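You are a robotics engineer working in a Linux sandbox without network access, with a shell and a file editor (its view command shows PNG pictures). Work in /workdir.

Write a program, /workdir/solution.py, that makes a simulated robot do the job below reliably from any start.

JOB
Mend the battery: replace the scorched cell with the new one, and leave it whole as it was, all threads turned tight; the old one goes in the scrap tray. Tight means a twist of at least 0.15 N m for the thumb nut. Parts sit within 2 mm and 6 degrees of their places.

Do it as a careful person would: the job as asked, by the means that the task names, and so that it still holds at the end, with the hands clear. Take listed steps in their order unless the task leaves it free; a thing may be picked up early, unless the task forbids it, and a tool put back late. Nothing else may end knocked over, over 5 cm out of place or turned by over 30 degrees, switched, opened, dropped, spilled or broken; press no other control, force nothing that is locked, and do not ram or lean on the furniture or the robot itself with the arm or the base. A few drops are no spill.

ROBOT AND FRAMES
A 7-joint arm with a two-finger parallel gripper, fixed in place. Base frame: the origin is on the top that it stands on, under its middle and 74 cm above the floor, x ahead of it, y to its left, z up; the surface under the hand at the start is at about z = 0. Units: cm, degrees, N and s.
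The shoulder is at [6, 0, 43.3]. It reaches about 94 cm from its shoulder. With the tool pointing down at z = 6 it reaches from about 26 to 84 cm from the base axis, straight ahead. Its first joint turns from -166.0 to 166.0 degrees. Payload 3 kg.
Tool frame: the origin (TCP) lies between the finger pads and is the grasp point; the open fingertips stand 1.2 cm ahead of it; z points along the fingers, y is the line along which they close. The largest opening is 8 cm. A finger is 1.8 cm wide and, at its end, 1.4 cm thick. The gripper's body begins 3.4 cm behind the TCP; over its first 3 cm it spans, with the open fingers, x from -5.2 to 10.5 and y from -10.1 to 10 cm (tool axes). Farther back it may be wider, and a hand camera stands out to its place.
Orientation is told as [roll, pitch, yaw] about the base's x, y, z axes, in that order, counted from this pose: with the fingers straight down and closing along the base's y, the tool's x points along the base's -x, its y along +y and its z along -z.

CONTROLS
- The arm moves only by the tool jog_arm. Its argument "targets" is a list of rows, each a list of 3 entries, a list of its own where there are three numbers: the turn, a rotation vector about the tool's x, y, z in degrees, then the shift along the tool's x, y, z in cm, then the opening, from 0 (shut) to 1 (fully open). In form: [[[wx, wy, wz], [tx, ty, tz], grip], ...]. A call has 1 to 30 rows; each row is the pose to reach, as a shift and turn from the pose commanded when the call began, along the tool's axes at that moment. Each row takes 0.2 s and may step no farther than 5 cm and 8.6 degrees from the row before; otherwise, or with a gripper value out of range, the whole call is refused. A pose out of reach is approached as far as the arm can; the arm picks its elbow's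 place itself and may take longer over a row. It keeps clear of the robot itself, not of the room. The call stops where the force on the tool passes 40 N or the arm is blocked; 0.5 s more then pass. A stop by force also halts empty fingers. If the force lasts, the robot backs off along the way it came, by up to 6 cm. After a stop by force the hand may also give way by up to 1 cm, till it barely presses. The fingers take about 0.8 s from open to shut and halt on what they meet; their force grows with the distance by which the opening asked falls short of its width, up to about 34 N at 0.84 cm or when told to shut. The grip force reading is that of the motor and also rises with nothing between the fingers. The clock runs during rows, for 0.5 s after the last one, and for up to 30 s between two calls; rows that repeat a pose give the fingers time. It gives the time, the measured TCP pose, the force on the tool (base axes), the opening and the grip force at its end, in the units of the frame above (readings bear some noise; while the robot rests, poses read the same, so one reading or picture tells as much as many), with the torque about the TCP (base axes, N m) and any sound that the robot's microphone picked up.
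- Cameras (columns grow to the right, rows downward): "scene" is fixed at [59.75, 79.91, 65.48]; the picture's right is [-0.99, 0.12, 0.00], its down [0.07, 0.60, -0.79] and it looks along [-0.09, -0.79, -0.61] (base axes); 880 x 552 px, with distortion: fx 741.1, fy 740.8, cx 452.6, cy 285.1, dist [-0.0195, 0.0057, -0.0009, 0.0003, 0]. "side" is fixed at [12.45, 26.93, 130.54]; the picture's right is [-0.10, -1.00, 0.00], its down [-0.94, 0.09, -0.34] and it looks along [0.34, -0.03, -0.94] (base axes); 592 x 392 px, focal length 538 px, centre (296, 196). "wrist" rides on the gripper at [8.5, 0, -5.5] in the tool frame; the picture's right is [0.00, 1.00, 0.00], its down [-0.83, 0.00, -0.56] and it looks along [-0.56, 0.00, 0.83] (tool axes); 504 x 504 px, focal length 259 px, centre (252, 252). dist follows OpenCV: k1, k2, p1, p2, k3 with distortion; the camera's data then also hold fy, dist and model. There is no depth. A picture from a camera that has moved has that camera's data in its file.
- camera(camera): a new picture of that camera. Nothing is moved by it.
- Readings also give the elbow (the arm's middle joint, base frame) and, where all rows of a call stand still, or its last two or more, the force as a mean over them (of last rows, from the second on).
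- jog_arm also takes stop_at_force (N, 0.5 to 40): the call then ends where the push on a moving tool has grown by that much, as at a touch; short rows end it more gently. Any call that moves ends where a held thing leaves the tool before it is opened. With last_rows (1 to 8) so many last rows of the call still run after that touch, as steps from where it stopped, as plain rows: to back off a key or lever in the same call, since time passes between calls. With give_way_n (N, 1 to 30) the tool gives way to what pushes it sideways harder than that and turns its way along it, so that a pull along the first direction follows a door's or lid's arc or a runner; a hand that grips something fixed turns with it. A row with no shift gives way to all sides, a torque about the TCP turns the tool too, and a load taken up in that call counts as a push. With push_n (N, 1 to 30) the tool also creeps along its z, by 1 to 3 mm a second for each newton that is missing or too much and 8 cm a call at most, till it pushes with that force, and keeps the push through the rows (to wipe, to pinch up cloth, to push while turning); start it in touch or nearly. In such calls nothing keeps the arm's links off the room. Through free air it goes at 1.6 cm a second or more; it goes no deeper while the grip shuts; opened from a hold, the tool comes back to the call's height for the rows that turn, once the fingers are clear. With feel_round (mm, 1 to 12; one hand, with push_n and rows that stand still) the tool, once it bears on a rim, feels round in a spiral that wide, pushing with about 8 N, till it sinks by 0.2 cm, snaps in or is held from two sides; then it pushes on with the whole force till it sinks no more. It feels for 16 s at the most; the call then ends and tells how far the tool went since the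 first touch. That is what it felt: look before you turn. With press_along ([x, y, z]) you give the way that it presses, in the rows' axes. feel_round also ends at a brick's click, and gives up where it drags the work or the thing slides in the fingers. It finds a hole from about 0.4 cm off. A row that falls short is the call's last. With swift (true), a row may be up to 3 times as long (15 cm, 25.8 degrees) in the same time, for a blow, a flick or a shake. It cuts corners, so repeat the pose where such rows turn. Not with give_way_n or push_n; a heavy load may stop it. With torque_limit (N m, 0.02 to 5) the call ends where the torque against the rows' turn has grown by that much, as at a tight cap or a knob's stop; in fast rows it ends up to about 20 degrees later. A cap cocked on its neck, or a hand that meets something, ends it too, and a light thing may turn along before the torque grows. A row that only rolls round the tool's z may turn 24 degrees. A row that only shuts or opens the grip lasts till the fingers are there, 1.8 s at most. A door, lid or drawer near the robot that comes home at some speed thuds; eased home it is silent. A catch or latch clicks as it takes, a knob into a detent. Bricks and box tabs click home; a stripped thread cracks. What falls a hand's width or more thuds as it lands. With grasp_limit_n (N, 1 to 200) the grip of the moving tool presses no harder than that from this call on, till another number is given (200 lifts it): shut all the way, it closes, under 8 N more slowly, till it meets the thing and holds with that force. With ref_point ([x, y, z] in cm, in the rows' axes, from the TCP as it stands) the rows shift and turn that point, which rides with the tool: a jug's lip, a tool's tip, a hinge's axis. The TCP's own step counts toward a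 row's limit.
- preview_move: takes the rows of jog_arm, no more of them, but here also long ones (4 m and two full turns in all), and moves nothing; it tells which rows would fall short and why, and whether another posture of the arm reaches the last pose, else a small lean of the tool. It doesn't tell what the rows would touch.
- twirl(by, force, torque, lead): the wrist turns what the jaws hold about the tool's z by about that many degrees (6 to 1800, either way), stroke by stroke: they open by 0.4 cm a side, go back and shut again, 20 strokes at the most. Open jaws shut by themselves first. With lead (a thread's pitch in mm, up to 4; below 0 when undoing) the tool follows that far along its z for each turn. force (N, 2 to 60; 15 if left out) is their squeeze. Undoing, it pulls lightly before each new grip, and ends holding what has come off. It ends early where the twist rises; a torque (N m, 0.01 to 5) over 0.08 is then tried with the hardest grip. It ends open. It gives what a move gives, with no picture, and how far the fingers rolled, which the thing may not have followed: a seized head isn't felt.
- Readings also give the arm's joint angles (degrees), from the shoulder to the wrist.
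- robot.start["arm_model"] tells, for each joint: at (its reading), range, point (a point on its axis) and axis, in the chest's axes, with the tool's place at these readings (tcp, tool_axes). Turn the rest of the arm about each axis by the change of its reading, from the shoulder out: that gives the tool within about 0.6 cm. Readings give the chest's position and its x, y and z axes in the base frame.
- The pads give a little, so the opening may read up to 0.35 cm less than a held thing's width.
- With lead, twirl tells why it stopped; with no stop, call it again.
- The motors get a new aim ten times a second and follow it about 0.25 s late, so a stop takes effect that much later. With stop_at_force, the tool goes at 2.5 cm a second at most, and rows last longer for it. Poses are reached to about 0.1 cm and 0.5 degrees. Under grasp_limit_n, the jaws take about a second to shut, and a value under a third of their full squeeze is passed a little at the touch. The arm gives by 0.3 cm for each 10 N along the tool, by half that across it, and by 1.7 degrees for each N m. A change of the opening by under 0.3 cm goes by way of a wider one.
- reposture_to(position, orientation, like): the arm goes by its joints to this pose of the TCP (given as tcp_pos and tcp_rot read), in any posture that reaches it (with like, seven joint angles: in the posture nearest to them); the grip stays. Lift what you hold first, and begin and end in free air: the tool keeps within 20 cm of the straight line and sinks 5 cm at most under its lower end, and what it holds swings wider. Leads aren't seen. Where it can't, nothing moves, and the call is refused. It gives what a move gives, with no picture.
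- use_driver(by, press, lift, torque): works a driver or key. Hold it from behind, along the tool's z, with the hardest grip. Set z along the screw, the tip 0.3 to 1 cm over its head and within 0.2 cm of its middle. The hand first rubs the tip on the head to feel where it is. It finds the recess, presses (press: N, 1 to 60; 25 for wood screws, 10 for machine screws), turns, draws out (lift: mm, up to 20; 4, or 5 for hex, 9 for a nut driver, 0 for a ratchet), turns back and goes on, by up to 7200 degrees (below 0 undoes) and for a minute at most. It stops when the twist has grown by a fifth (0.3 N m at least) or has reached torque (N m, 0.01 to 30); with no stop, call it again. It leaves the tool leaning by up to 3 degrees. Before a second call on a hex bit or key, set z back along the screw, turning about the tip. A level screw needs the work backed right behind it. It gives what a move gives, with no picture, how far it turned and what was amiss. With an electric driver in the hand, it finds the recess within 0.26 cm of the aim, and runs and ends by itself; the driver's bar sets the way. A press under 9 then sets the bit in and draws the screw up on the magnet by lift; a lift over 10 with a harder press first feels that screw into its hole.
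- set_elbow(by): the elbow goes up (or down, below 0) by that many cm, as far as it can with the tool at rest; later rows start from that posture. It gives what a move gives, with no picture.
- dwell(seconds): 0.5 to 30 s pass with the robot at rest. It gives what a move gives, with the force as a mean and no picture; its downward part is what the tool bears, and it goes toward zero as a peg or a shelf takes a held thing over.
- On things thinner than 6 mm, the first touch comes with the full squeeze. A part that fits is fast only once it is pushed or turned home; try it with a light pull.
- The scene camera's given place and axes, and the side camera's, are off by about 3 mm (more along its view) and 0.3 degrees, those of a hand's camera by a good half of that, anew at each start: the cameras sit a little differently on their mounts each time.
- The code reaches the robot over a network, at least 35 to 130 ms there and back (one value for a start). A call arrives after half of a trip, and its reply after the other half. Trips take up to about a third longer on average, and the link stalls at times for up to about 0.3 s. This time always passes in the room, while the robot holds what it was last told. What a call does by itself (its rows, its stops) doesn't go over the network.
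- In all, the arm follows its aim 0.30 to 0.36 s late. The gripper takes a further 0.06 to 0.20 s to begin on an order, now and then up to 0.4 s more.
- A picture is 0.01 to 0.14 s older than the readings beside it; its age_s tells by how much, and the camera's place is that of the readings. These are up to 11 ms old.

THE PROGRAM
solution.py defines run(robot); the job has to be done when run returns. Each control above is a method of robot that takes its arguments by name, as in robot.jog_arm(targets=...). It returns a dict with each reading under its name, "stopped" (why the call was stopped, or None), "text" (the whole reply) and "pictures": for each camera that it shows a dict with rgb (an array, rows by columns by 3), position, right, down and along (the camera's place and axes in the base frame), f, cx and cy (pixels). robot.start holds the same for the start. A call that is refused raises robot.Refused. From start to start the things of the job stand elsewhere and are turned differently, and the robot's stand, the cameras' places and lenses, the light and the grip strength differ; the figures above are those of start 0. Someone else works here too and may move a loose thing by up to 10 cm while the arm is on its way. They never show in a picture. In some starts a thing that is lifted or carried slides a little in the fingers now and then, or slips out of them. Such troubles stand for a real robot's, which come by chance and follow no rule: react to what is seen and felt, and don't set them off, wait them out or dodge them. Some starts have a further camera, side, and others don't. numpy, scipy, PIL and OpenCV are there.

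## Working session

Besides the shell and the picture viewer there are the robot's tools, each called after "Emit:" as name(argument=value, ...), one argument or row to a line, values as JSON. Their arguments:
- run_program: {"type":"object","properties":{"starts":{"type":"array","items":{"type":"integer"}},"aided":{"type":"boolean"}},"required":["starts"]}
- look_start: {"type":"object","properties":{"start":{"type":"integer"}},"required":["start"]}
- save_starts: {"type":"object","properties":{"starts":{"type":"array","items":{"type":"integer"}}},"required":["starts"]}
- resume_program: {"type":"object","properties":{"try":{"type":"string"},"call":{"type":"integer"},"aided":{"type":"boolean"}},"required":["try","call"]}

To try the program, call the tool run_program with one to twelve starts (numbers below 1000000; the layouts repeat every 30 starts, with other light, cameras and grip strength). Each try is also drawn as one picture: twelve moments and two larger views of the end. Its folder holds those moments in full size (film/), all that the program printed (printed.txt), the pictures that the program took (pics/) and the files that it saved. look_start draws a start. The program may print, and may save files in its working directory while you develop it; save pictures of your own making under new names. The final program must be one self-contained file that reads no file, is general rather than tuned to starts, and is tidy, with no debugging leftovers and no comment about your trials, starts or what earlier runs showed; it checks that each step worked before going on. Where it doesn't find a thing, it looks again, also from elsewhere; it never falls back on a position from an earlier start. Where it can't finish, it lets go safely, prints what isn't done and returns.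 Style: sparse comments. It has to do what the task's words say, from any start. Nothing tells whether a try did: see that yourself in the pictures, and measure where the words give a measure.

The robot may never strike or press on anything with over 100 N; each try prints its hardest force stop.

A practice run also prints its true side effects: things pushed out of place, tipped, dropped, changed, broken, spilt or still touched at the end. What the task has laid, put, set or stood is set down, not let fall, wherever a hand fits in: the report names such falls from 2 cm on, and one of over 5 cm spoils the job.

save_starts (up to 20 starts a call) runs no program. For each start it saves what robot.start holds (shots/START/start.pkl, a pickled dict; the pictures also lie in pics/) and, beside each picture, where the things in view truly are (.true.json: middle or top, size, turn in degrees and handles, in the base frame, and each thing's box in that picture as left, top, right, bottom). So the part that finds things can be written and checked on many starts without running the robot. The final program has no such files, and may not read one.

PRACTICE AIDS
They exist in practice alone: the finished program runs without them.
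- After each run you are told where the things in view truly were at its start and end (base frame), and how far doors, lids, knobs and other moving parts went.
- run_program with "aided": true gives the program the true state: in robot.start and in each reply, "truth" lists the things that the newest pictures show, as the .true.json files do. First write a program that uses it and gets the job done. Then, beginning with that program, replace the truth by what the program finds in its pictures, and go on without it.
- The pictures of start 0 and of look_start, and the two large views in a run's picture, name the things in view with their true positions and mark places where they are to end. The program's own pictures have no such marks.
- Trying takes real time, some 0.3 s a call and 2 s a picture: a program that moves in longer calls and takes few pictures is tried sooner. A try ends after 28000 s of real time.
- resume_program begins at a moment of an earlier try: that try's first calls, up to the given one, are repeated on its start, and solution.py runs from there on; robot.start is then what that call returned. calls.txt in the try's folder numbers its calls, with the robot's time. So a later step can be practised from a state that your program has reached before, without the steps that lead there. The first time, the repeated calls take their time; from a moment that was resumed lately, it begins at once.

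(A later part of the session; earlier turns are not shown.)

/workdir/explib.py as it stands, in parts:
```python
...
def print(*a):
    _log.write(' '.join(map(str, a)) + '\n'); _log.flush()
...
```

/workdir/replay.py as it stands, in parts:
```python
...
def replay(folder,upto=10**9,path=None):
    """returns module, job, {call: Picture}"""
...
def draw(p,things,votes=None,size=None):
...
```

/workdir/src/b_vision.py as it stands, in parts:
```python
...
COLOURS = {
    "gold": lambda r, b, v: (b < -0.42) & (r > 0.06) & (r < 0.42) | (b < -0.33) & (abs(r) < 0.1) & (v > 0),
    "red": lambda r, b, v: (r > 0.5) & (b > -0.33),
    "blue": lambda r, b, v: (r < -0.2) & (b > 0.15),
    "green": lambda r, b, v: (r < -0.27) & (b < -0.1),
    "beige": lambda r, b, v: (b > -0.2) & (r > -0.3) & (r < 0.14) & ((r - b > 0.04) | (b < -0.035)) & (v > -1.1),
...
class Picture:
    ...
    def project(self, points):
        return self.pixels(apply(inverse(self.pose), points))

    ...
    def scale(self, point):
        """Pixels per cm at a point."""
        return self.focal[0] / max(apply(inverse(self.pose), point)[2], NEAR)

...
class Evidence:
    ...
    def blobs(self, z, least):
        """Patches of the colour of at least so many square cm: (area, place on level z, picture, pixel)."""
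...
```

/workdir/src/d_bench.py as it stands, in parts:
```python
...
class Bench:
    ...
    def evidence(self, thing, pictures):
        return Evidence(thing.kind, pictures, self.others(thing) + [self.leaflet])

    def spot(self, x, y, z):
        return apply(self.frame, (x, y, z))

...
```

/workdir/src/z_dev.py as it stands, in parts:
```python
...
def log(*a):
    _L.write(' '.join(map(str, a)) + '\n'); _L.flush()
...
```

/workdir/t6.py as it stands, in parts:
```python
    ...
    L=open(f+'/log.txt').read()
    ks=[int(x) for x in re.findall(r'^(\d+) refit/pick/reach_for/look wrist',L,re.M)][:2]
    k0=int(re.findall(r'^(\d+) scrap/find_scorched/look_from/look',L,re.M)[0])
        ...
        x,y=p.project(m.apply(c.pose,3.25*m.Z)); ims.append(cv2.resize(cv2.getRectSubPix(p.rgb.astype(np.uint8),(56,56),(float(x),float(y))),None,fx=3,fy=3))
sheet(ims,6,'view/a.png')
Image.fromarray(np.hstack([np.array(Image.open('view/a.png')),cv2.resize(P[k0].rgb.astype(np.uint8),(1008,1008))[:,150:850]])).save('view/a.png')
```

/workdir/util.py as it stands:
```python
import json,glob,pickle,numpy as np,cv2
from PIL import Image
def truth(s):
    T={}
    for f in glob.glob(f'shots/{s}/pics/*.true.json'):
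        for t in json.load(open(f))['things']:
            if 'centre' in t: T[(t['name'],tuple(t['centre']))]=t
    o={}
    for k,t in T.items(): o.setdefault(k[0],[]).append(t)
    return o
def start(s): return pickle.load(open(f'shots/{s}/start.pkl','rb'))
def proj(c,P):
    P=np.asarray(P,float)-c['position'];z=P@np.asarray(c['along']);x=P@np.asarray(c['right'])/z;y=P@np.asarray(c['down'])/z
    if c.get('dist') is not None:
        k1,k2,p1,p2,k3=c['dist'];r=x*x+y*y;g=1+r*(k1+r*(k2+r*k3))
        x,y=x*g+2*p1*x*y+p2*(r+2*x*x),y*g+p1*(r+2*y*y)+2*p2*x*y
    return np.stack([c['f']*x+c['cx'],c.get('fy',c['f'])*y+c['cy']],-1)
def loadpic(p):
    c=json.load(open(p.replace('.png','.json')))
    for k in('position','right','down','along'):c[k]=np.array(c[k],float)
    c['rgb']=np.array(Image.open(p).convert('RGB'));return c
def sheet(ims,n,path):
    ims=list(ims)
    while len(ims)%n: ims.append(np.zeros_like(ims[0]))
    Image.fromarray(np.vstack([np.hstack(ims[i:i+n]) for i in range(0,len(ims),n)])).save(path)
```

```bash
cd /workdir; cat > ev.sh <<'E'
for f in "$@"; do echo "== $f"; grep -n -E '!!|SLID|CHANGED|FOUND|NOTSEATED|repos|heard|out of reach.*joint' $f/log.txt | grep -v '^4[0-9]:.*CHANGED' | sed -e 's/ cpu.*//' -e 's/  */ /g' | cut -c1-${W:-170}; done
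E
bash ev.sh runs/017_*; for s in 11 13 14 15 16 18; do grep -B1 'check_seat ' runs/017_start$s/log.txt | grep refine | sed -e 's/.*refine//' -e 's/\[.*up/ up/' -e 's/  */ /g' | tr '\n' ';'; echo; done
```

```text
== runs/017_start11
136: # check_load SLID nut [60.62 33.17 13.67] yaw 45.0 up [-0.01 0. 1. ] in hand [0.12 0.01 0.67] [ 0.01 0.43 -0. ]
265: # check_load SLID plate [59.41 51. 11.53] yaw 45.0 up [0. 0.01 1. ] in hand [0. 0.01 1.39] [-0.04 -0.19 0. ]
280: # check_load SLID plate [59.47 50.83 1.61] yaw 45.1 up [-0. 0. 1.] in hand [ 0.02 -0.02 1.42] [-0.04 -0.48 0. ]
339: # check_load SLID old cell [43.83 9.46 4.01] yaw 14.9 up [0.85 0.23 0.47] in hand [-0.01 -0.02 3.43] [ 0.17 9.39 -0. ]
373:212 scrap/find_lost/find_lost/search/look_at/travel/untwist repos t 649.4 [46.62, 10.6, 42.0] [0.1, 0.0, 59.7] op 8.0 Fz -0.7 j [0, 0, 59] 
410: # search FOUND old cell [43.47 9.33 2.73] yaw -52.3 up [-0.97 -0.26 0.01]
460: # check_load SLID new cell [56.21 28.56 13.5 ] yaw 30.4 up [-0. 0.01 1. ] in hand [0.05 0.02 3.06] [-0.02 0.08 0. ]
500: !! Setback it is not where it was
524: # search FOUND plate [61.53 45.48 1.53] yaw 47.3 up [-0. 0. 1.]
653: # check_load SLID cover [56.3 28.56 8.76] yaw 44.9 up [-0. 0. 1.] in hand [-0.01 -0.05 2.35] [ 0.03 -0.02 0. ]
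== runs/017_start13
55: # recheck CHANGED tray [37.28 2.53 2.7 ] yaw 46.2 up [0. 0. 1.]; new cell [50.97 10. 4.65] yaw 44.9 up [0. 0. 1.] lost []
88: # check_load SLID nut [44.64 17.2 13.38] yaw 44.9 up [-0. 0. 1.] in hand [0.06 0.02 0.77] [ 0.02 0.29 -0. ]
205: # check_load SLID cover [49. 21.62 15.45] yaw 45.2 up [0. 0. 1.] in hand [-0.01 0. 2.35] [-0.28 0.32 0. ]
323: # check_load SLID old cell [49.23 21.77 12.05] yaw 44.9 up [0.05 0.05 1. ] in hand [-0.22 -0.04 3.52] [ 0.16 4.27 -0. ]
339: # check_load SLID old cell [37.3 2.89 11. ] yaw -103.1 up [-0.21 -0.88 0.43] in hand [ 0.02 -0.05 3.64] [ 0.25 9.03 -0. ]
365: # check_load SLID old cell [37.28 2.65 4.77] yaw 46.9 up [0.55 0.58 0.6 ] in hand [ 0.39 -0.02 3.18] [ 0.22 8.93 -0. ]
446: # search FOUND old cell [37.87 3.17 2.7 ] yaw 144.9 up [ 0.69 0.72 -0.03]
556: # check_load SLID plate [49.09 21.53 13.35] yaw 44.7 up [-0.01 -0. 1. ] in hand [-0.1 0.02 1.41] [ 0.09 -0.29 0. ]
614: # check_load SLID cover [47.76 37.19 6.11] yaw 45.2 up [ 0. -0. 1.] in hand [-0.02 -0.02 2.27] [-0.15 0.24 0. ]
695: # check_load SLID nut [44.63 17.15 13.97] yaw 155.7 up [-0. 0. 1.] in hand [0.01 0. 0.68] [ 0. 0.16 -0. ]
776: !! Setback it slipped out of the fingers
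805: # search FOUND nut [52.85 34.97 2.11] yaw 83.7 up [0. 0. 1.]
== runs/017_start14
106: # check_load SLID nut [39.97 28. 2.22] yaw 95.4 up [-0. -0. 1.] in hand [ 0.03 -0. 0.77] [ 0. -0.08 0. ]
165: # check_load SLID nut [66.07 32.9 2.17] yaw -74.2 up [-0. 0. 1.] in hand [0.02 0.03 0.67] [ 0.03 -0.02 0. ]
311: # check_load SLID old cell [52.52 32.19 12.27] yaw 45.1 up [ 0. -0. 1.] in hand [-0.01 -0.01 3.27] [ 0.02 0.3 -0. ]
338: # check_load SLID old cell [40.51 12.97 4.19] yaw 16.9 up [0.82 0.25 0.51] in hand [ 0.05 -0.01 3.49] [ 0.4 6.81 -0. ]
361: # search FOUND old cell [40.09 12.84 2.75] yaw -74.7 up [ 0.95 0.3 -0.02]
542: # check_load SLID cover [52.79 32.27 16.44] yaw 45.1 up [-0. 0. 1.] in hand [-0.01 0.03 2.32] [-0.08 -0.2 0. ]
617: # check_load SLID nut [48.22 27.68 13.82] yaw 95.4 up [-0. 0. 1.] in hand [ 0.07 -0. 0.82] [-0.01 0.28 0. ]
699: # check_load SLID nut [66.06 32.95 3.62] yaw -74.2 up [ 0. -0. 1.] in hand [-0.02 -0.01 0.61] [-0.02 0.31 0. ]
711: # check_load SLID nut [56.96 36.48 13.71] yaw -59.4 up [0. 0. 1.] in hand [-0.02 -0.02 0.66] [-0.03 0.29 0. ]
== runs/017_start15
81: # check_load SLID nut [41.09 13.56 13.43] yaw 45.0 up [ 0. -0. 1.] in hand [-0.1 -0.01 0.75] [-0.01 -0.49 0. ]
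85: !! Setback it slipped out of the fingers
125: # search FOUND nut [41.08 13.62 11.48] yaw -42.9 up [ 0.03 -0.01 1. ]
153: # check_load SLID nut [41.18 13.64 13.54] yaw 45.0 up [-0.01 -0. 1. ] in hand [-0.01 -0.01 0.62] [-0.01 -0.16 0. ]
169: # check_load SLID nut [40.93 28.22 12.28] yaw 95.3 up [-0. -0. 1.] in hand [-0.01 -0.03 0.75] [-0.02 -0.19 0. ]
228: # check_load SLID nut [49.77 30.71 12.26] yaw 94.8 up [-0. -0. 1.] in hand [-0.03 -0.02 0.76] [-0.01 -0.09 0. ]
242: # check_load SLID nut [49.8 30.77 2.17] yaw 94.7 up [-0. -0. 1.] in hand [-0.04 -0.01 0.96] [ 0. -0.23 0. ]
271: # check_load SLID cover [45.53 18. 15.51] yaw 45.4 up [0. 0. 1.] in hand [-0.03 0.03 2.39] [-0.29 0.11 0. ]
290: # check_load SLID cover [48.35 37.74 10.59] yaw 45.0 up [ 0. -0. 1.] in hand [0.02 0.01 2.35] [-0.35 0.08 0. ]
305: # check_load SLID cover [48.33 37.75 4.64] yaw 45.0 up [ 0. -0. 1.] in hand [-0. 0.04 2.36] [-0.36 0.08 0. ]
360: # check_load SLID plate [63.94 36.35 1.69] yaw 134.5 up [-0.01 0.01 1. ] in hand [-0.02 0.01 1.47] [-0. -0.22 0. ]
395: # check_load SLID old cell [46.84 19.19 11.36] yaw 45.1 up [-0.05 -0.05 1. ] in hand [-1.66 0. 4.13] [ 0.1 -4.42 0. ]
446: # search FOUND old cell [33.48 -1.45 2.74] yaw -11.6 up [-0.26 -0.97 -0.02]
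565: # check_load SLID plate [45.55 17.86 13.36] yaw 45.7 up [-0. -0. 1.] in hand [-0.03 0. 1.43] [ 0.14 -0.56 0. ]
638: # check_load SLID cover [45.52 18.01 8.78] yaw 45.0 up [0. 0. 1.] in hand [ 0.07 -0. 2.32] [ 0.19 0.26 -0. ]
703: # check_load SLID nut [41.08 13.58 13.88] yaw 155.3 up [ 0.01 -0. 1. ] in hand [0.04 0.02 0.83] [ 0.01 -0.25 0. ]
== runs/017_start16
76: # check_load SLID nut [55.22 20.81 13.51] yaw 44.9 up [ 0.01 -0. 1. ] in hand [0.05 0. 0.66] [ 0.01 -0.37 0. ]
91: # check_load SLID nut [46.95 20.87 12.32] yaw 104.9 up [0. 0. 1.] in hand [0.04 0.01 0.72] [ 0.01 -0.29 0. ]
93:63 remove/park/set_down/move jog_a t 268.9 [46.94, 20.81, 4.86] [0.1, 0.1, -45.0] op 0.01 Fz 0.1 j [-1, 10, 5] heard: thud|stopped in row 7: the held thing left the to
94: !! Setback it slipped out of the fingers
123: # search FOUND nut [46.96 20.76 2.11] yaw 107.4 up [0. 0. 1.]
181: # check_load SLID nut [60.71 41. 2.14] yaw -65.1 up [-0. -0. 1.] in hand [0.03 0.01 0.75] [ 0.01 -0.52 0. ]
229: # check_load SLID cover [44.18 26.55 10.74] yaw 45.2 up [ 0.01 -0. 1. ] in hand [0.02 0.01 2.34] [ 0.06 -0.09 0. ]
244: # check_load SLID cover [44.16 26.51 4.67] yaw 45.1 up [-0. 0. 1.] in hand [0.01 0.02 2.27] [ 0.13 -0.11 0. ]
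299: # check_load SLID plate [72.44 29.42 1.63] yaw 134.8 up [-0. 0. 1.] in hand [0.03 0.01 1.42] [ 0.12 -0.32 0. ]
332: # check_load SLID old cell [59.83 25.43 12.07] yaw 45.0 up [0.05 0.05 1. ] in hand [-0.28 -0.01 3.43] [-0.09 4.29 0. ]
359: # check_load SLID old cell [47.53 5.89 3.91] yaw 14.8 up [0.82 0.23 0.53] in hand [-0.22 -0.02 3.63] [ 0.11 9.62 -0. ]
384: # search FOUND old cell [46.85 5.75 2.82] yaw -76.7 up [ 0.96 0.26 -0.01]
487: # check_load SLID plate [72.38 29.46 3.15] yaw 134.5 up [-0. 0. 1.] in hand [-0.01 0.02 1.32] [ 0.15 -0.23 0. ]
507: # check_load SLID plate [59.63 25.16 13.35] yaw 44.6 up [0. 0. 1.] in hand [-0.03 0.04 1.4 ] [ 0.15 -0.45 0. ]
558: # check_load SLID cover [44.07 26.42 6.16] yaw 45.1 up [ 0. -0. 1.] in hand [0.07 0.01 2.25] [ 0.07 -0.05 0. ]
581: # check_load SLID cover [59.72 25.22 8.84] yaw 45.1 up [ 0. -0. 1.] in hand [0.03 0.01 2.25] [ 0.14 0. -0. ]
633: # check_load SLID nut [47.04 20.76 3.47] yaw 107.4 up [-0. -0. 1.] in hand [0.02 0.01 0.79] [ 0.01 -0.11 0. ]
726: # check_load SLID nut [60.82 41. 3.56] yaw -65.1 up [0. 0. 1.] in hand [-0.04 -0. 0.82] [-0. 0.08 0. ]
== runs/017_start18
136: # check_load SLID nut [56.8 36.59 13.42] yaw 45.0 up [-0. 0. 1.] in hand [-0.07 0.01 0.68] [ 0.01 -0.21 0. ]
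150: # check_load SLID nut [63.39 30.06 12.17] yaw -74.6 up [ 0. -0. 1.] in hand [-0.07 -0.01 0.76] [-0.02 -0.22 0. ]
262: # check_load SLID plate [65.37 36.44 11.44] yaw 134.8 up [-0. 0.01 1. ] in hand [ 0.01 -0. 1.48] [-0.02 -0.54 0. ]
322: # check_load SLID old cell [40.65 13.1 10.87] yaw 16.3 up [0.82 0.24 0.51] in hand [-0.11 0.01 3.53] [ 0.27 5.82 -0. ]
347: # check_load SLID old cell [40.19 12.38 4.23] yaw 46.2 up [0.55 0.58 0.6 ] in hand [-0.02 0.01 3.45] [ 0.28 5.72 -0. ]
370: # search FOUND old cell [39.81 11.87 2.8 ] yaw -52.3 up [ 0.69 0.72 -0. ]
419: # check_load SLID new cell [52.65 32.17 13.57] yaw 44.5 up [ 0. -0. 1.] in hand [-0.01 -0.03 2.91] [-0.02 0. 0. ]
495: # check_load SLID plate [52.74 32.22 13.49] yaw 44.9 up [-0. -0. 1.] in hand [-0.05 -0.03 1.41] [ 0.15 -0.37 0. ]
586: # check_load SLID cover [52.62 32.12 8.89] yaw 44.5 up [-0. 0. 1.] in hand [0.03 0.01 2.21] [-0.04 0.06 0. ]
652: # check_load SLID nut [48.4 27.79 13.92] yaw 94.4 up [-0. -0. 1.] in hand [ 0.02 -0.02 0.74] [-0.02 -0.17 0. ]
732: # check_load SLID nut [63.4 30.08 3.54] yaw -74.6 up [-0. -0. 1.] in hand [ 0.04 -0. 0.81] [-0. -0.1 0. ]
744: # check_load SLID nut [57.17 36.48 14.18] yaw -149.3 up [ 0. -0. 1.] in hand [ 0.05 -0.01 0.7 ] [-0. -0.09 0. ]
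 new cell up [-0. 0.01 1. ] d [-0.01 -0.02 0.03] q 0.75; plate up [-0.01 0.01 1. ] d [ 0.01 0.03 -0.03] q 0.92; cover up [-0. -0. 1.] d [0.04 0.05 0.02] q 0.92; nut up [0. 0.02 1. ] d [-0.01 -0. -0.03] q 0.97; nut up [0. 0.02 1. ] d [ 0.01 -0.02 0.02] q 0.99; nut up [-0. 0.02 1. ] d [-0.01 -0.06 -0.01] q 0.98; nut up [0.01 0.02 1. ] d [ 0.02 -0.05 -0.03] q 0.98; nut up [0. 0.02 1. ] d [ 0.05 -0. -0.02] q 0.98; cover up [-0. 0. 1.] d [ 0.14 -0.03 -0. ] q 0.94;
 new cell up [-0. -0. 1.] d [-0.05 -0.02 0.05] q 0.69; plate up [-0. 0.01 1. ] d [-0.02 -0.03 0.02] q 0.93; cover up [ 0. -0. 1.] d [ 0.03 0.02 -0. ] q 0.97; nut up [0. 0.02 1. ] d [ 0.03 -0.01 -0.1 ] q 0.97; nut up [0. 0.02 1. ] d [-0.01 0.02 -0.01] q 0.99; nut up [0.01 0.02 1. ] d [ 0. -0.01 -0.07] q 0.98; nut up [0.01 0.03 1. ] d [-0.02 -0.03 -0.03] q 0.97; nut up [-0. 0.02 1. ] d [-0.03 0.02 -0. ] q 0.97; cover up [0. 0. 1.] d [-0.03 0.07 0.01] q 0.92;
 new cell up [0. 0. 1.] d [ 0.01 -0.04 0.09] q 0.70; plate up [ 0. -0. 1.] d [-0.02 -0. 0. ] q 0.95; cover up [-0. -0. 1.] d [ 0.01 -0.18 -0.05] q 0.95; nut up [0.01 0.02 1. ] d [-0.04 0.04 -0.02] q 0.98; nut up [-0.01 0.02 1. ] d [ 0.05 -0.07 -0.01] q 0.98; nut up [0. 0.02 1. ] d [-0.04 -0.03 -0.03] q 0.98; nut up [0. 0.02 1. ] d [ 0.08 -0.01 0.03] q 0.98; nut up [0. 0.02 1. ] d [0.1 0.02 0.02] q 0.98; cover up [ 0. -0. 1.] d [ 0.07 -0.11 0.01] q 0.90;
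 new cell up [-0.01 0. 1. ] d [ 0.05 -0.02 0.03] q 0.70; plate up [-0.01 0.01 1. ] d [ 0.02 -0.07 -0.04] q 0.94; cover up [-0. 0.01 1. ] d [ 0.05 -0.02 -0.05] q 0.91; nut up [0.01 0.02 1. ] d [-0.03 0.04 -0.05] q 0.99; nut up [0.01 0.02 1. ] d [ 0. -0. -0.01] q 1.00; nut up [0. 0.02 1. ] d [-0. -0.06 -0.09] q 0.96; nut up [0.01 0.02 1. ] d [-0.01 -0.05 -0.04] q 0.93; nut up [0.01 0.02 1. ] d [-0.04 0.03 -0.03] q 0.98; cover up [-0. 0.01 1. ] d [ 0.1 -0.07 -0.03] q 0.91;
 new cell up [0. 0. 1.] d [-0.02 0.03 0.09] q 0.66; plate up [-0. 0.01 1. ] d [ 0.02 -0.04 0.05] q 0.90; cover up [-0. -0. 1.] d [-0.01 -0.01 0.04] q 0.93; nut up [-0. 0.04 1. ] d [ 0.02 -0. 0.02] q 0.98; nut up [0. 0.03 1. ] d [0.06 0.03 0.01] q 0.97; nut up [-0. 0.03 1. ] d [-0.02 -0.07 -0.03] q 0.99; nut up [-0. 0.03 1. ] d [-0.03 -0.09 0.02] q 0.97; nut up [-0. 0.03 1. ] d [-0.06 0. 0. ] q 0.97; cover up [-0. 0. 1.] d [ 0.04 -0.02 0. ] q 0.92;
 new cell up [-0.01 0. 1. ] d [-0.04 0.04 0.05] q 0.71; plate up [-0.01 0. 1. ] d [-0.02 -0.08 -0.05] q 0.96; cover up [-0.01 0. 1. ] d [ 0.14 -0.11 0.02] q 0.93; nut up [-0. 0.03 1. ] d [-0.01 -0.03 -0.11] q 0.97; nut up [-0. 0.03 1. ] d [-0. 0.03 -0. ] q 0.98; nut up [-0.01 0.02 1. ] d [ 0.06 0.01 -0.12] q 0.99; nut up [-0. 0.03 1. ] d [-0.07 -0.03 0. ] q 0.97; nut up [-0. 0.02 1. ] d [-0.01 -0.01 0. ] q 0.98; cover up [0. 0. 1.] d [ 0.1 -0.09 -0.02] q 0.96;
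```

View /workdir/runs/017_start15/film.png

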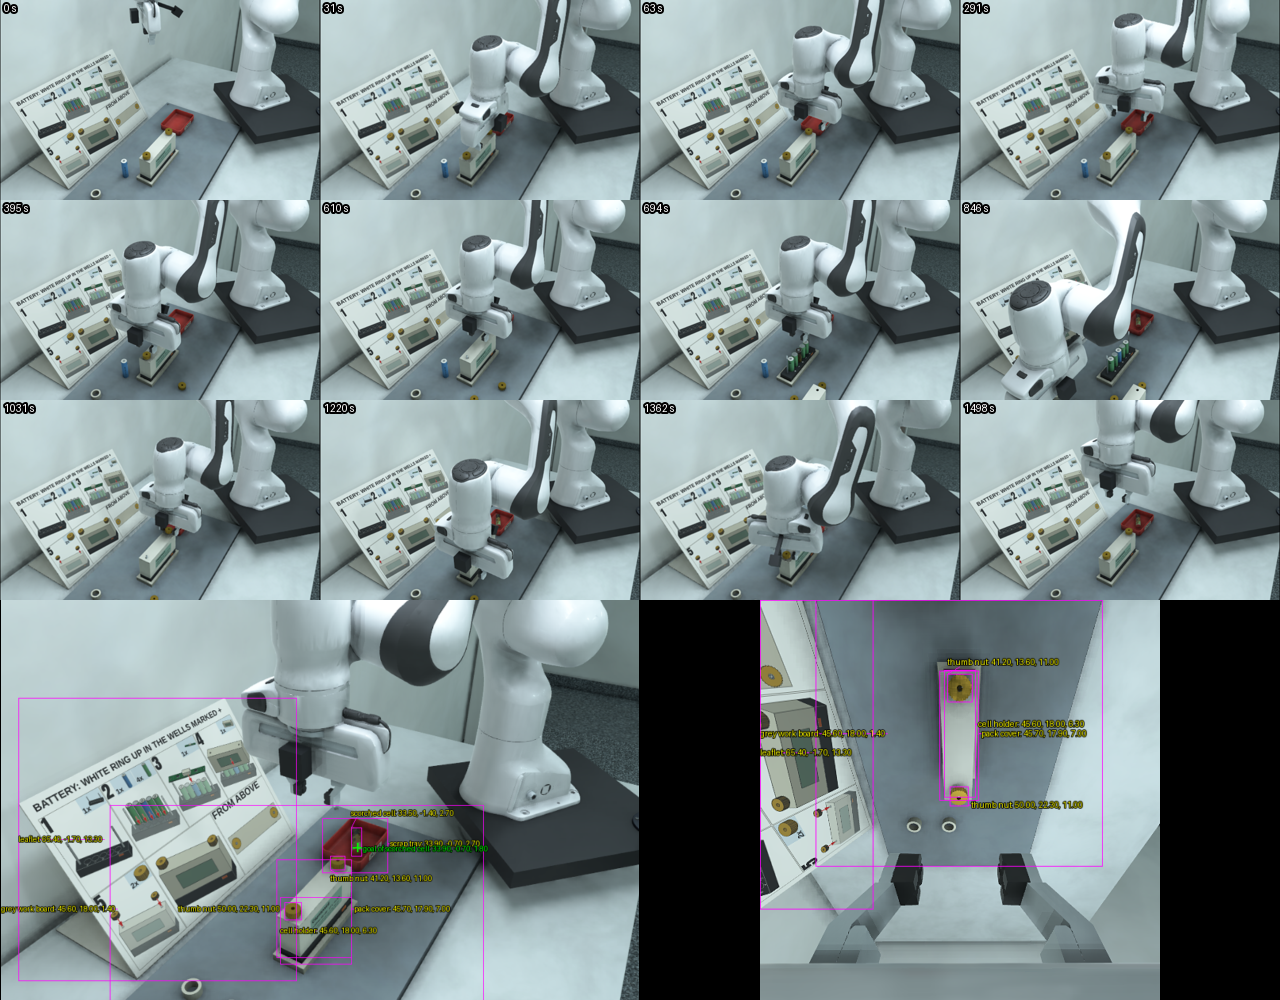

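```bash
cd /workdir && cat > t7.py <<'E'
from replay import *
np.set_printoptions(precision=2,suppress=True,linewidth=200)
ims=[]
f='runs/017_start15'
L=open(f+'/log.txt').read().split('\n')
n=[int(l.split()[0]) for l in L if 'screw_on/refit/find_studs' in l and 'look wrist' in l]
o=[int(l.split()[0]) for l in L if l[:1].isdigit() and ('scrap/set_down/check_load' in l or 'scrap/pick/take' in l)]
m,job,P=replay(f,n[2]+1)
def crop(p,im,at,h): 
    x,y=p.project(at).astype(int); y=max(y,h); return cv2.resize(im[y-h:y+h,x-h:x+h],(400,400),interpolation=cv2.INTER_CUBIC)
for k,x in ((n[0],-6.22),(n[0],6.22),(n[1],-6.22),(n[2],6.22)):
    p=P[k]; ims.append(crop(p,draw(p,[]),job.bench.spot(x,0,10.3),40))
for k in o[:4]:
    p=P[k]; ims.append(cv2.resize(draw(p,[])[210:410,152:352],(400,400)))
sheet(ims,4,'view/a.png')
E
python3 t7.py; sed -n 385,396p runs/017_start15/log.txt | cut -c1-150
```

```text
227 scrap/pick/lift/<genexpr>/creep jog_a t 711.7 [45.67, 18.01, 15.49] [0.1, 0.0, 44.9] op 1.71 Fz -0.1 j [-8, 9, 15] 
228 scrap/set_down/check_load/look wrist
   TRUTH scorched cell [45.6, 18.0, 12.6] yaw -135.0 tilt 0
   . refine old cell [45.74 18.06 12.74] yaw 45.1 up [-0.05 -0.05  1.  ] d [0. 0. 0.] q 0.32
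   . refine old cell [45.74 18.06 12.65] yaw 45.1 up [-0.05 -0.05  1.  ] d [-0.    0.   -0.09] q 0.30
   . refine old cell [45.74 18.06 12.51] yaw 45.1 up [-0.05 -0.05  1.  ] d [ 0.   -0.   -0.23] q 0.31
   . refine old cell [45.74 18.06 12.51] yaw 45.1 up [-0.05 -0.05  1.  ] d [ 0.   -0.   -0.03] q 0.30
   . refine old cell [45.85 18.18 12.36] yaw 45.1 up [-0.01 -0.02  1.  ] d [ 0.11  0.13 -0.38] q 0.42
   . refine old cell [45.92 18.27 12.31] yaw 45.1 up [-0.02 -0.03  1.  ] d [ 0.18  0.22 -0.43] q 0.41
   . refine old cell [46.93 19.25 11.68] yaw 45.1 up [-0.1  -0.11  0.99] d [-0.3  -0.29 -0.66] q 0.48
   # check_load SLID old cell [46.84 19.19 11.36] yaw 45.1 up [-0.05 -0.05  1.  ] in hand [-1.66  0.    4.13] [ 0.1  -4.42  0.  ] cpu 0.4
229 scrap/set_down/look scene
```

View /workdir/view/a.png

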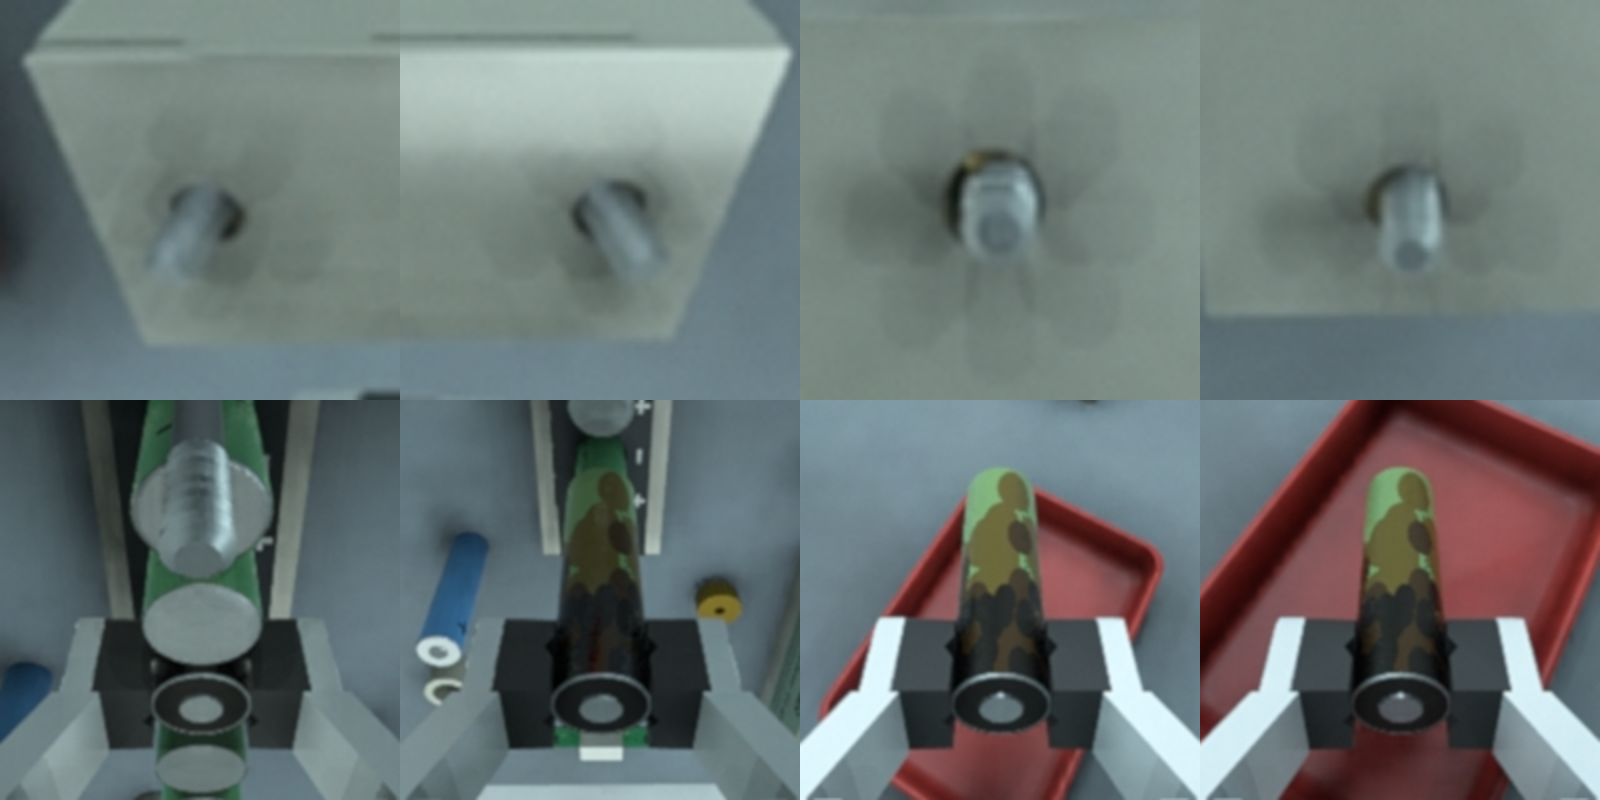

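```bash
cd /workdir && for k in nut cover plate "old cell" "new cell"; do echo -n "$k: "; grep -h -B1 "# take $k" runs/01[57]*/log.txt | grep refine | awk '{printf "%s ", $NF}'; echo; done; python3 - <<'E'
import json
for s in (11,13,14,15,16,18):
  print(s,[(d.get('fingers rolled'),(d['stopped'] or '')[-12:]) for n,k,d in map(json.loads,open(f'/workdir/runs/017_start{s}/replies.txt')) if n=='twirl' and k['by']>0])
E
sed -n 486,500p runs/017_start11/log.txt | cut -c1-170; sed -n 362,376p runs/017_start11/log.txt | cut -c1-190; grep -c examine runs/017_start1[13]/log.txt;  sed -n 372,446p runs/017_start13/log.txt | grep -E 'refine|search/look_at/look|examine/look_at/travel/move' | cut -c1-150
```

```text
nut: 0.95 0.94 0.94 0.97 0.89 0.97 0.97 0.97 0.90 0.98 0.94 0.93 0.99 0.96 0.91 0.94 0.93 0.95 0.91 0.96 0.94 0.94 0.48 0.55 0.97 0.98 0.86 0.85 0.93 0.98 0.95 0.90 0.95 0.99 0.89 0.93 0.97 0.99 0.97 0.95 0.96 1.00 0.95 0.95 0.98 1.00 0.97 0.97 0.94 0.96 0.95 0.88 0.88 0.95 0.96 0.97 0.93 0.90 1.00 0.98 0.95 0.96 0.98 0.97 
cover: 0.93 0.79 0.94 0.93 0.90 0.94 0.91 0.96 0.96 0.96 0.91 0.78 0.94 0.91 0.93 0.92 0.92 0.92 0.93 0.87 0.93 0.89 0.93 0.91 0.83 0.79 0.97 0.92 
plate: 0.91 0.94 0.91 0.94 0.92 0.86 0.94 0.93 0.91 0.94 0.91 0.95 0.93 0.90 0.92 0.95 0.92 0.93 0.87 0.86 0.91 0.94 0.91 0.87 0.89 0.97 0.92 0.93 
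old cell: 0.74 0.74 0.60 0.84 0.78 0.73 0.77 0.70 0.74 0.67 0.74 0.81 0.47 0.63 0.88 
new cell: 0.73 0.87 0.88 1.00 0.79 0.86 0.79 0.83 0.86 0.88 0.93 0.84 0.98 0.86 
11 [(360.0, ''), (1060.0, ''), (743.0, 'ue asked for'), (360.0, ''), (1040.0, ''), (769.0, 'ue asked for'), (0.0, 'ue asked for')]
13 [(360.0, ''), (1070.0, ''), (743.0, 'ue asked for'), (360.0, ''), (1060.0, ''), (768.0, 'ue asked for'), (1.0, 'ue asked for')]
14 [(360.0, ''), (1050.0, ''), (768.0, 'ue asked for'), (360.0, ''), (1040.0, ''), (793.0, 'ue asked for'), (0.0, 'ue asked for')]
15 [(360.0, ''), (1070.0, ''), (744.0, 'ue asked for'), (360.0, ''), (1060.0, ''), (769.0, 'ue asked for'), (1.0, 'ue asked for')]
16 [(360.0, ''), (1060.0, ''), (842.0, 'ue asked for'), (360.0, ''), (1050.0, ''), (767.0, 'ue asked for'), (0.0, 'ue asked for')]
18 [(360.0, ''), (1050.0, ''), (765.0, 'ue asked for'), (360.0, ''), (1040.0, ''), (765.0, 'ue asked for'), (0.0, 'ue asked for')]
295 refit/find_studs/look_from/look wrist
296 refit/find_studs/look_from/travel/move jog_a t 770.3 [56.19, 28.64, 14.43] [-0.2, 0.1, 44.6] op 3.03 Fz 1.3 j [-6, 7, 28] 
297 refit/find_studs/look_from/look wrist
298 refit/find_studs/look_from/travel/move jog_a t 772.3 [62.55, 35.07, 14.47] [-0.2, 0.2, 44.6] op 3.03 Fz -0.9 j [-7, 7, 38] 
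299 refit/find_studs/look_from/look wrist
   . refine holder [56.23 28.59 -0.  ] yaw 45.1 up [ 0. -0.  1.] d [-0.   -0.04 -0.  ] q 0.69
300 refit/pick/reach_for/travel/move jog_a t 775.0 [59.47, 50.93, 14.43] [0.1, 0.0, 45.0] op 3.03 Fz -0.2 j [-5, 6, 49] 
301 refit/pick/reach_for/look wrist
302 refit/pick/reach_for/look scene
303 refit/pick/reach_for/jaws jog_a t 776.8 [59.47, 50.93, 14.42] [0.1, -0.1, 45.0] op 2.91 Fz -0.2 j [-5, 6, 49] 
304 refit/pick/reach_for/move jog_a t 778.7 [59.54, 50.83, 6.41] [0.1, -0.1, 45.0] op 2.91 Fz 0.0 j [-4, 5, 44] 
305 refit/pick/reach_for/look wrist
   TRUTH contact plate [61.5, 45.5, 2.1] yaw -133.0 tilt 0
   . refine plate [59.45 50.82  1.53] yaw 45.1 up [-0.  0.  1.] d [-0.02 -0.01  0.  ] q 0.41
   !! Setback it is not where it was
201 scrap/find_lost/find_lost/search/look_at/travel/move jog_a t 629.6 [42.86, 9.21, 28.01] [-0.2, -0.1, 150.2] op 8.0 Fz -0.1 j [118, -34, 40] 
202 scrap/find_lost/find_lost/search/look_at/travel/raise_elbow set_e t 631.1 [42.84, 9.24, 28.02] [-0.2, -0.1, 150.2] op 8.0 Fz -0.3 j [140, -18, 35] out of reach, approached as far as the 
203 scrap/find_lost/find_lost/search/look_at/travel/move jog_a t 635.2 [38.91, 8.66, 28.03] [-0.4, 0.0, 44.9] op 8.0 Fz 0.9 j [137, -30, 38] 
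204 scrap/find_lost/find_lost/search/look_at/travel/raise_elbow set_e t 636.4 [38.92, 8.65, 28.04] [-0.4, 0.0, 44.9] op 8.0 Fz 0.2 j [146, -23, 36] out of reach, approached as far as the arm
205 scrap/find_lost/find_lost/search/look_at/travel/move jog_a t 637.9 [38.9, 8.62, 27.93] [-0.1, 0.3, 45.0] op 8.0 Fz -0.3 j [140, -26, 38] 
206 scrap/find_lost/find_lost/search/look_at/travel/raise_elbow set_e t 639.1 [38.9, 8.6, 27.92] [0.0, 0.3, 45.0] op 8.0 Fz -0.5 j [149, -20, 36] out of reach, approached as far as the arm c
207 scrap/find_lost/find_lost/search/look_at/look wrist
208 scrap/find_lost/find_lost/search/look_on/look scene
209 scrap/find_lost/find_lost/search/look_on/look side
210 scrap/find_lost/find_lost/search/look_at/travel/untwist/raise_elbow set_e t 640.4 [38.9, 8.6, 27.92] [0.0, 0.3, 44.9] op 8.0 Fz -0.3 j [149, -20, 36] out of reach, approached as far as t
211 scrap/find_lost/find_lost/search/look_at/travel/untwist jog_a t 643.9 [38.88, 8.58, 41.97] [-0.1, 0.3, 44.9] op 8.0 Fz 0.1 j [144, -28, 69] 
212 scrap/find_lost/find_lost/search/look_at/travel/untwist repos t 649.4 [46.62, 10.6, 42.0] [0.1, 0.0, 59.7] op 8.0 Fz -0.7 j [0, 0, 59] 
213 scrap/find_lost/find_lost/search/look_at/travel/move jog_a t 651.3 [48.13, 20.45, 41.96] [0.0, 0.2, 45.3] op 8.0 Fz -0.3 j [9, 2, 58] 
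214 scrap/find_lost/find_lost/search/look_at/travel/move jog_a t 653.4 [47.98, 20.34, 27.94] [0.0, 0.1, 44.8] op 8.0 Fz -0.2 j [9, 0, 36] 
215 scrap/find_lost/find_lost/search/look_at/look wrist
runs/017_start11/log.txt:21
runs/017_start13/log.txt:25
208 scrap/find_lost/find_lost/search/look_at/look wrist
211 scrap/find_lost/find_lost/search/examine/look_at/travel/move jog_a t 647.6 [39.79, 3.02, 28.01] [0.0, 0.1, -29.9] op 7.99 Fz -0.2 j [10, 6, 35] 
212 scrap/find_lost/find_lost/search/examine/look_at/travel/move jog_a t 649.9 [39.81, 2.99, 11.16] [-0.1, -0.1, -29.9] op 7.99 Fz -0.7 j [-2, -17, -2
214 scrap/find_lost/find_lost/search/examine/look_at/travel/move jog_a t 653.7 [39.76, 3.51, 11.15] [-0.3, 0.2, 60.1] op 7.99 Fz 0.0 j [3, -53, 2] 
216 scrap/find_lost/find_lost/search/examine/look_at/travel/move jog_a t 657.6 [39.78, 3.42, 11.12] [0.0, 0.2, 150.0] op 7.99 Fz -0.1 j [20, -70, 8] 
   . refine old cell [37.52  2.56  4.65] yaw 59.4 up [ 0. -0.  1.] d [0.1 0.1 0. ] q 0.17
   . refine old cell [37.45  2.72  2.78] yaw -41.0 up [0.7  0.72 0.02] d [ 0.13  0.06 -0.22] q 0.35
   . refine old cell [37.94  3.09  2.31] yaw 40.6 up [-0.76 -0.65  0.  ] d [0.32 0.23 0.  ] q 0.28
   . refine old cell [37.36  2.63  2.79] yaw 137.9 up [-0.7  -0.72 -0.01] d [ 0.04 -0.03 -0.21] q 0.33
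223 scrap/find_lost/find_lost/search/look_at/look wrist
227 scrap/find_lost/find_lost/search/look_at/look wrist
234 scrap/find_lost/find_lost/search/look_at/look wrist
242 scrap/find_lost/find_lost/search/look_at/look wrist
252 scrap/find_lost/find_lost/search/look_at/look wrist
258 scrap/find_lost/find_lost/search/look_at/look wrist
262 scrap/find_lost/find_lost/search/look_at/look wrist
265 scrap/find_lost/find_lost/search/examine/look_at/travel/move jog_a t 713.0 [39.84, 2.7, 28.05] [-0.1, -0.1, 19.8] op 7.99 Fz 0.1 j [13, 8, 34] 
266 scrap/find_lost/find_lost/search/examine/look_at/travel/move jog_a t 715.2 [39.94, 2.73, 10.66] [-0.1, -0.1, 19.8] op 7.99 Fz 0.4 j [-3, -22, -2] 
268 scrap/find_lost/find_lost/search/examine/look_at/travel/move jog_a t 719.0 [39.93, 2.94, 10.62] [-0.2, 0.3, 109.7] op 7.99 Fz 0.7 j [3, -59, 2] 
270 scrap/find_lost/find_lost/search/examine/look_at/travel/move jog_a t 722.2 [39.96, 2.72, 10.57] [0.2, 0.2, 174.8] op 7.99 Fz 0.0 j [15, -70, 6] 
   . refine old cell [37.16  2.8   4.65] yaw 54.4 up [-0.  0.  1.] d [ 0.    0.12 -0.  ] q 0.19
   . refine old cell [37.87  3.17  2.7 ] yaw 144.9 up [ 0.69  0.72 -0.03] d [ 0.21  0.09 -0.2 ] q 0.51
   . refine old cell [37.88  3.12  2.31] yaw -134.0 up [-0.69 -0.72 -0.  ] d [0.23 0.24 0.  ] q 0.38
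   . refine old cell [37.5   2.79  2.72] yaw -28.5 up [-0.69 -0.72  0.02] d [ 0.15  0.11 -0.18] q 0.41
```

```bash
cd /workdir && cat > t7.py <<'E'
from replay import *
np.set_printoptions(precision=2,suppress=True,linewidth=200)
ims=[]
for f in ('runs/017_start13','runs/017_start11'):
    L=open(f+'/log.txt').read().split('\n')
    o=[int(l.split()[0]) for l in L if l[:1].isdigit() and 'scrap/find_lost' in l and 'look wrist' in l]
    o=o[:4] if '13' in f[-2:] else [o[0]]+o[-3:]
    m,job,P=replay(f,o[-1])
    m.COLOURS['burnt']=lambda r,b,v:((b<-0.2)&((v<-0.55)|(r<-0.15))|(v<-1.4)&(b<0.03))&(r<0.6)
    for k in o:
        p=P[k]; ev=job.bench.evidence(job.old_cell,[p]); x,y=p.project(job.bench.tray.at).astype(int); h=int(6*p.scale(job.bench.tray.at)); x=min(max(x,h),504-h); y=max(y,h)
        ims+=[cv2.resize(im[y-h:y+h,x-h:x+h],(200,200)) for im in (draw(p,[]),draw(p,[],ev.votes[0]))]
        print([ (round(b[0],1),b[1]) for b in ev.blobs(3,2.5)[:3]])
sheet(ims,8,'view/a.png')
E
python3 t7.py
```

```text
[(np.float64(2.8), array([37.92,  2.33,  3.  ]))]
[]
[(np.float64(3.0), array([37.69,  2.24,  3.  ]))]
[(np.float64(4.8), array([37.16,  2.09,  3.  ]))]
[(np.float64(3.2), array([42.88,  8.54,  3.  ]))]
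[(np.float64(4.9), array([42.91,  9.17,  3.  ]))]
[(np.float64(5.0), array([42.54,  8.92,  3.  ]))]
[(np.float64(4.9), array([43.29,  8.94,  3.  ]))]
```

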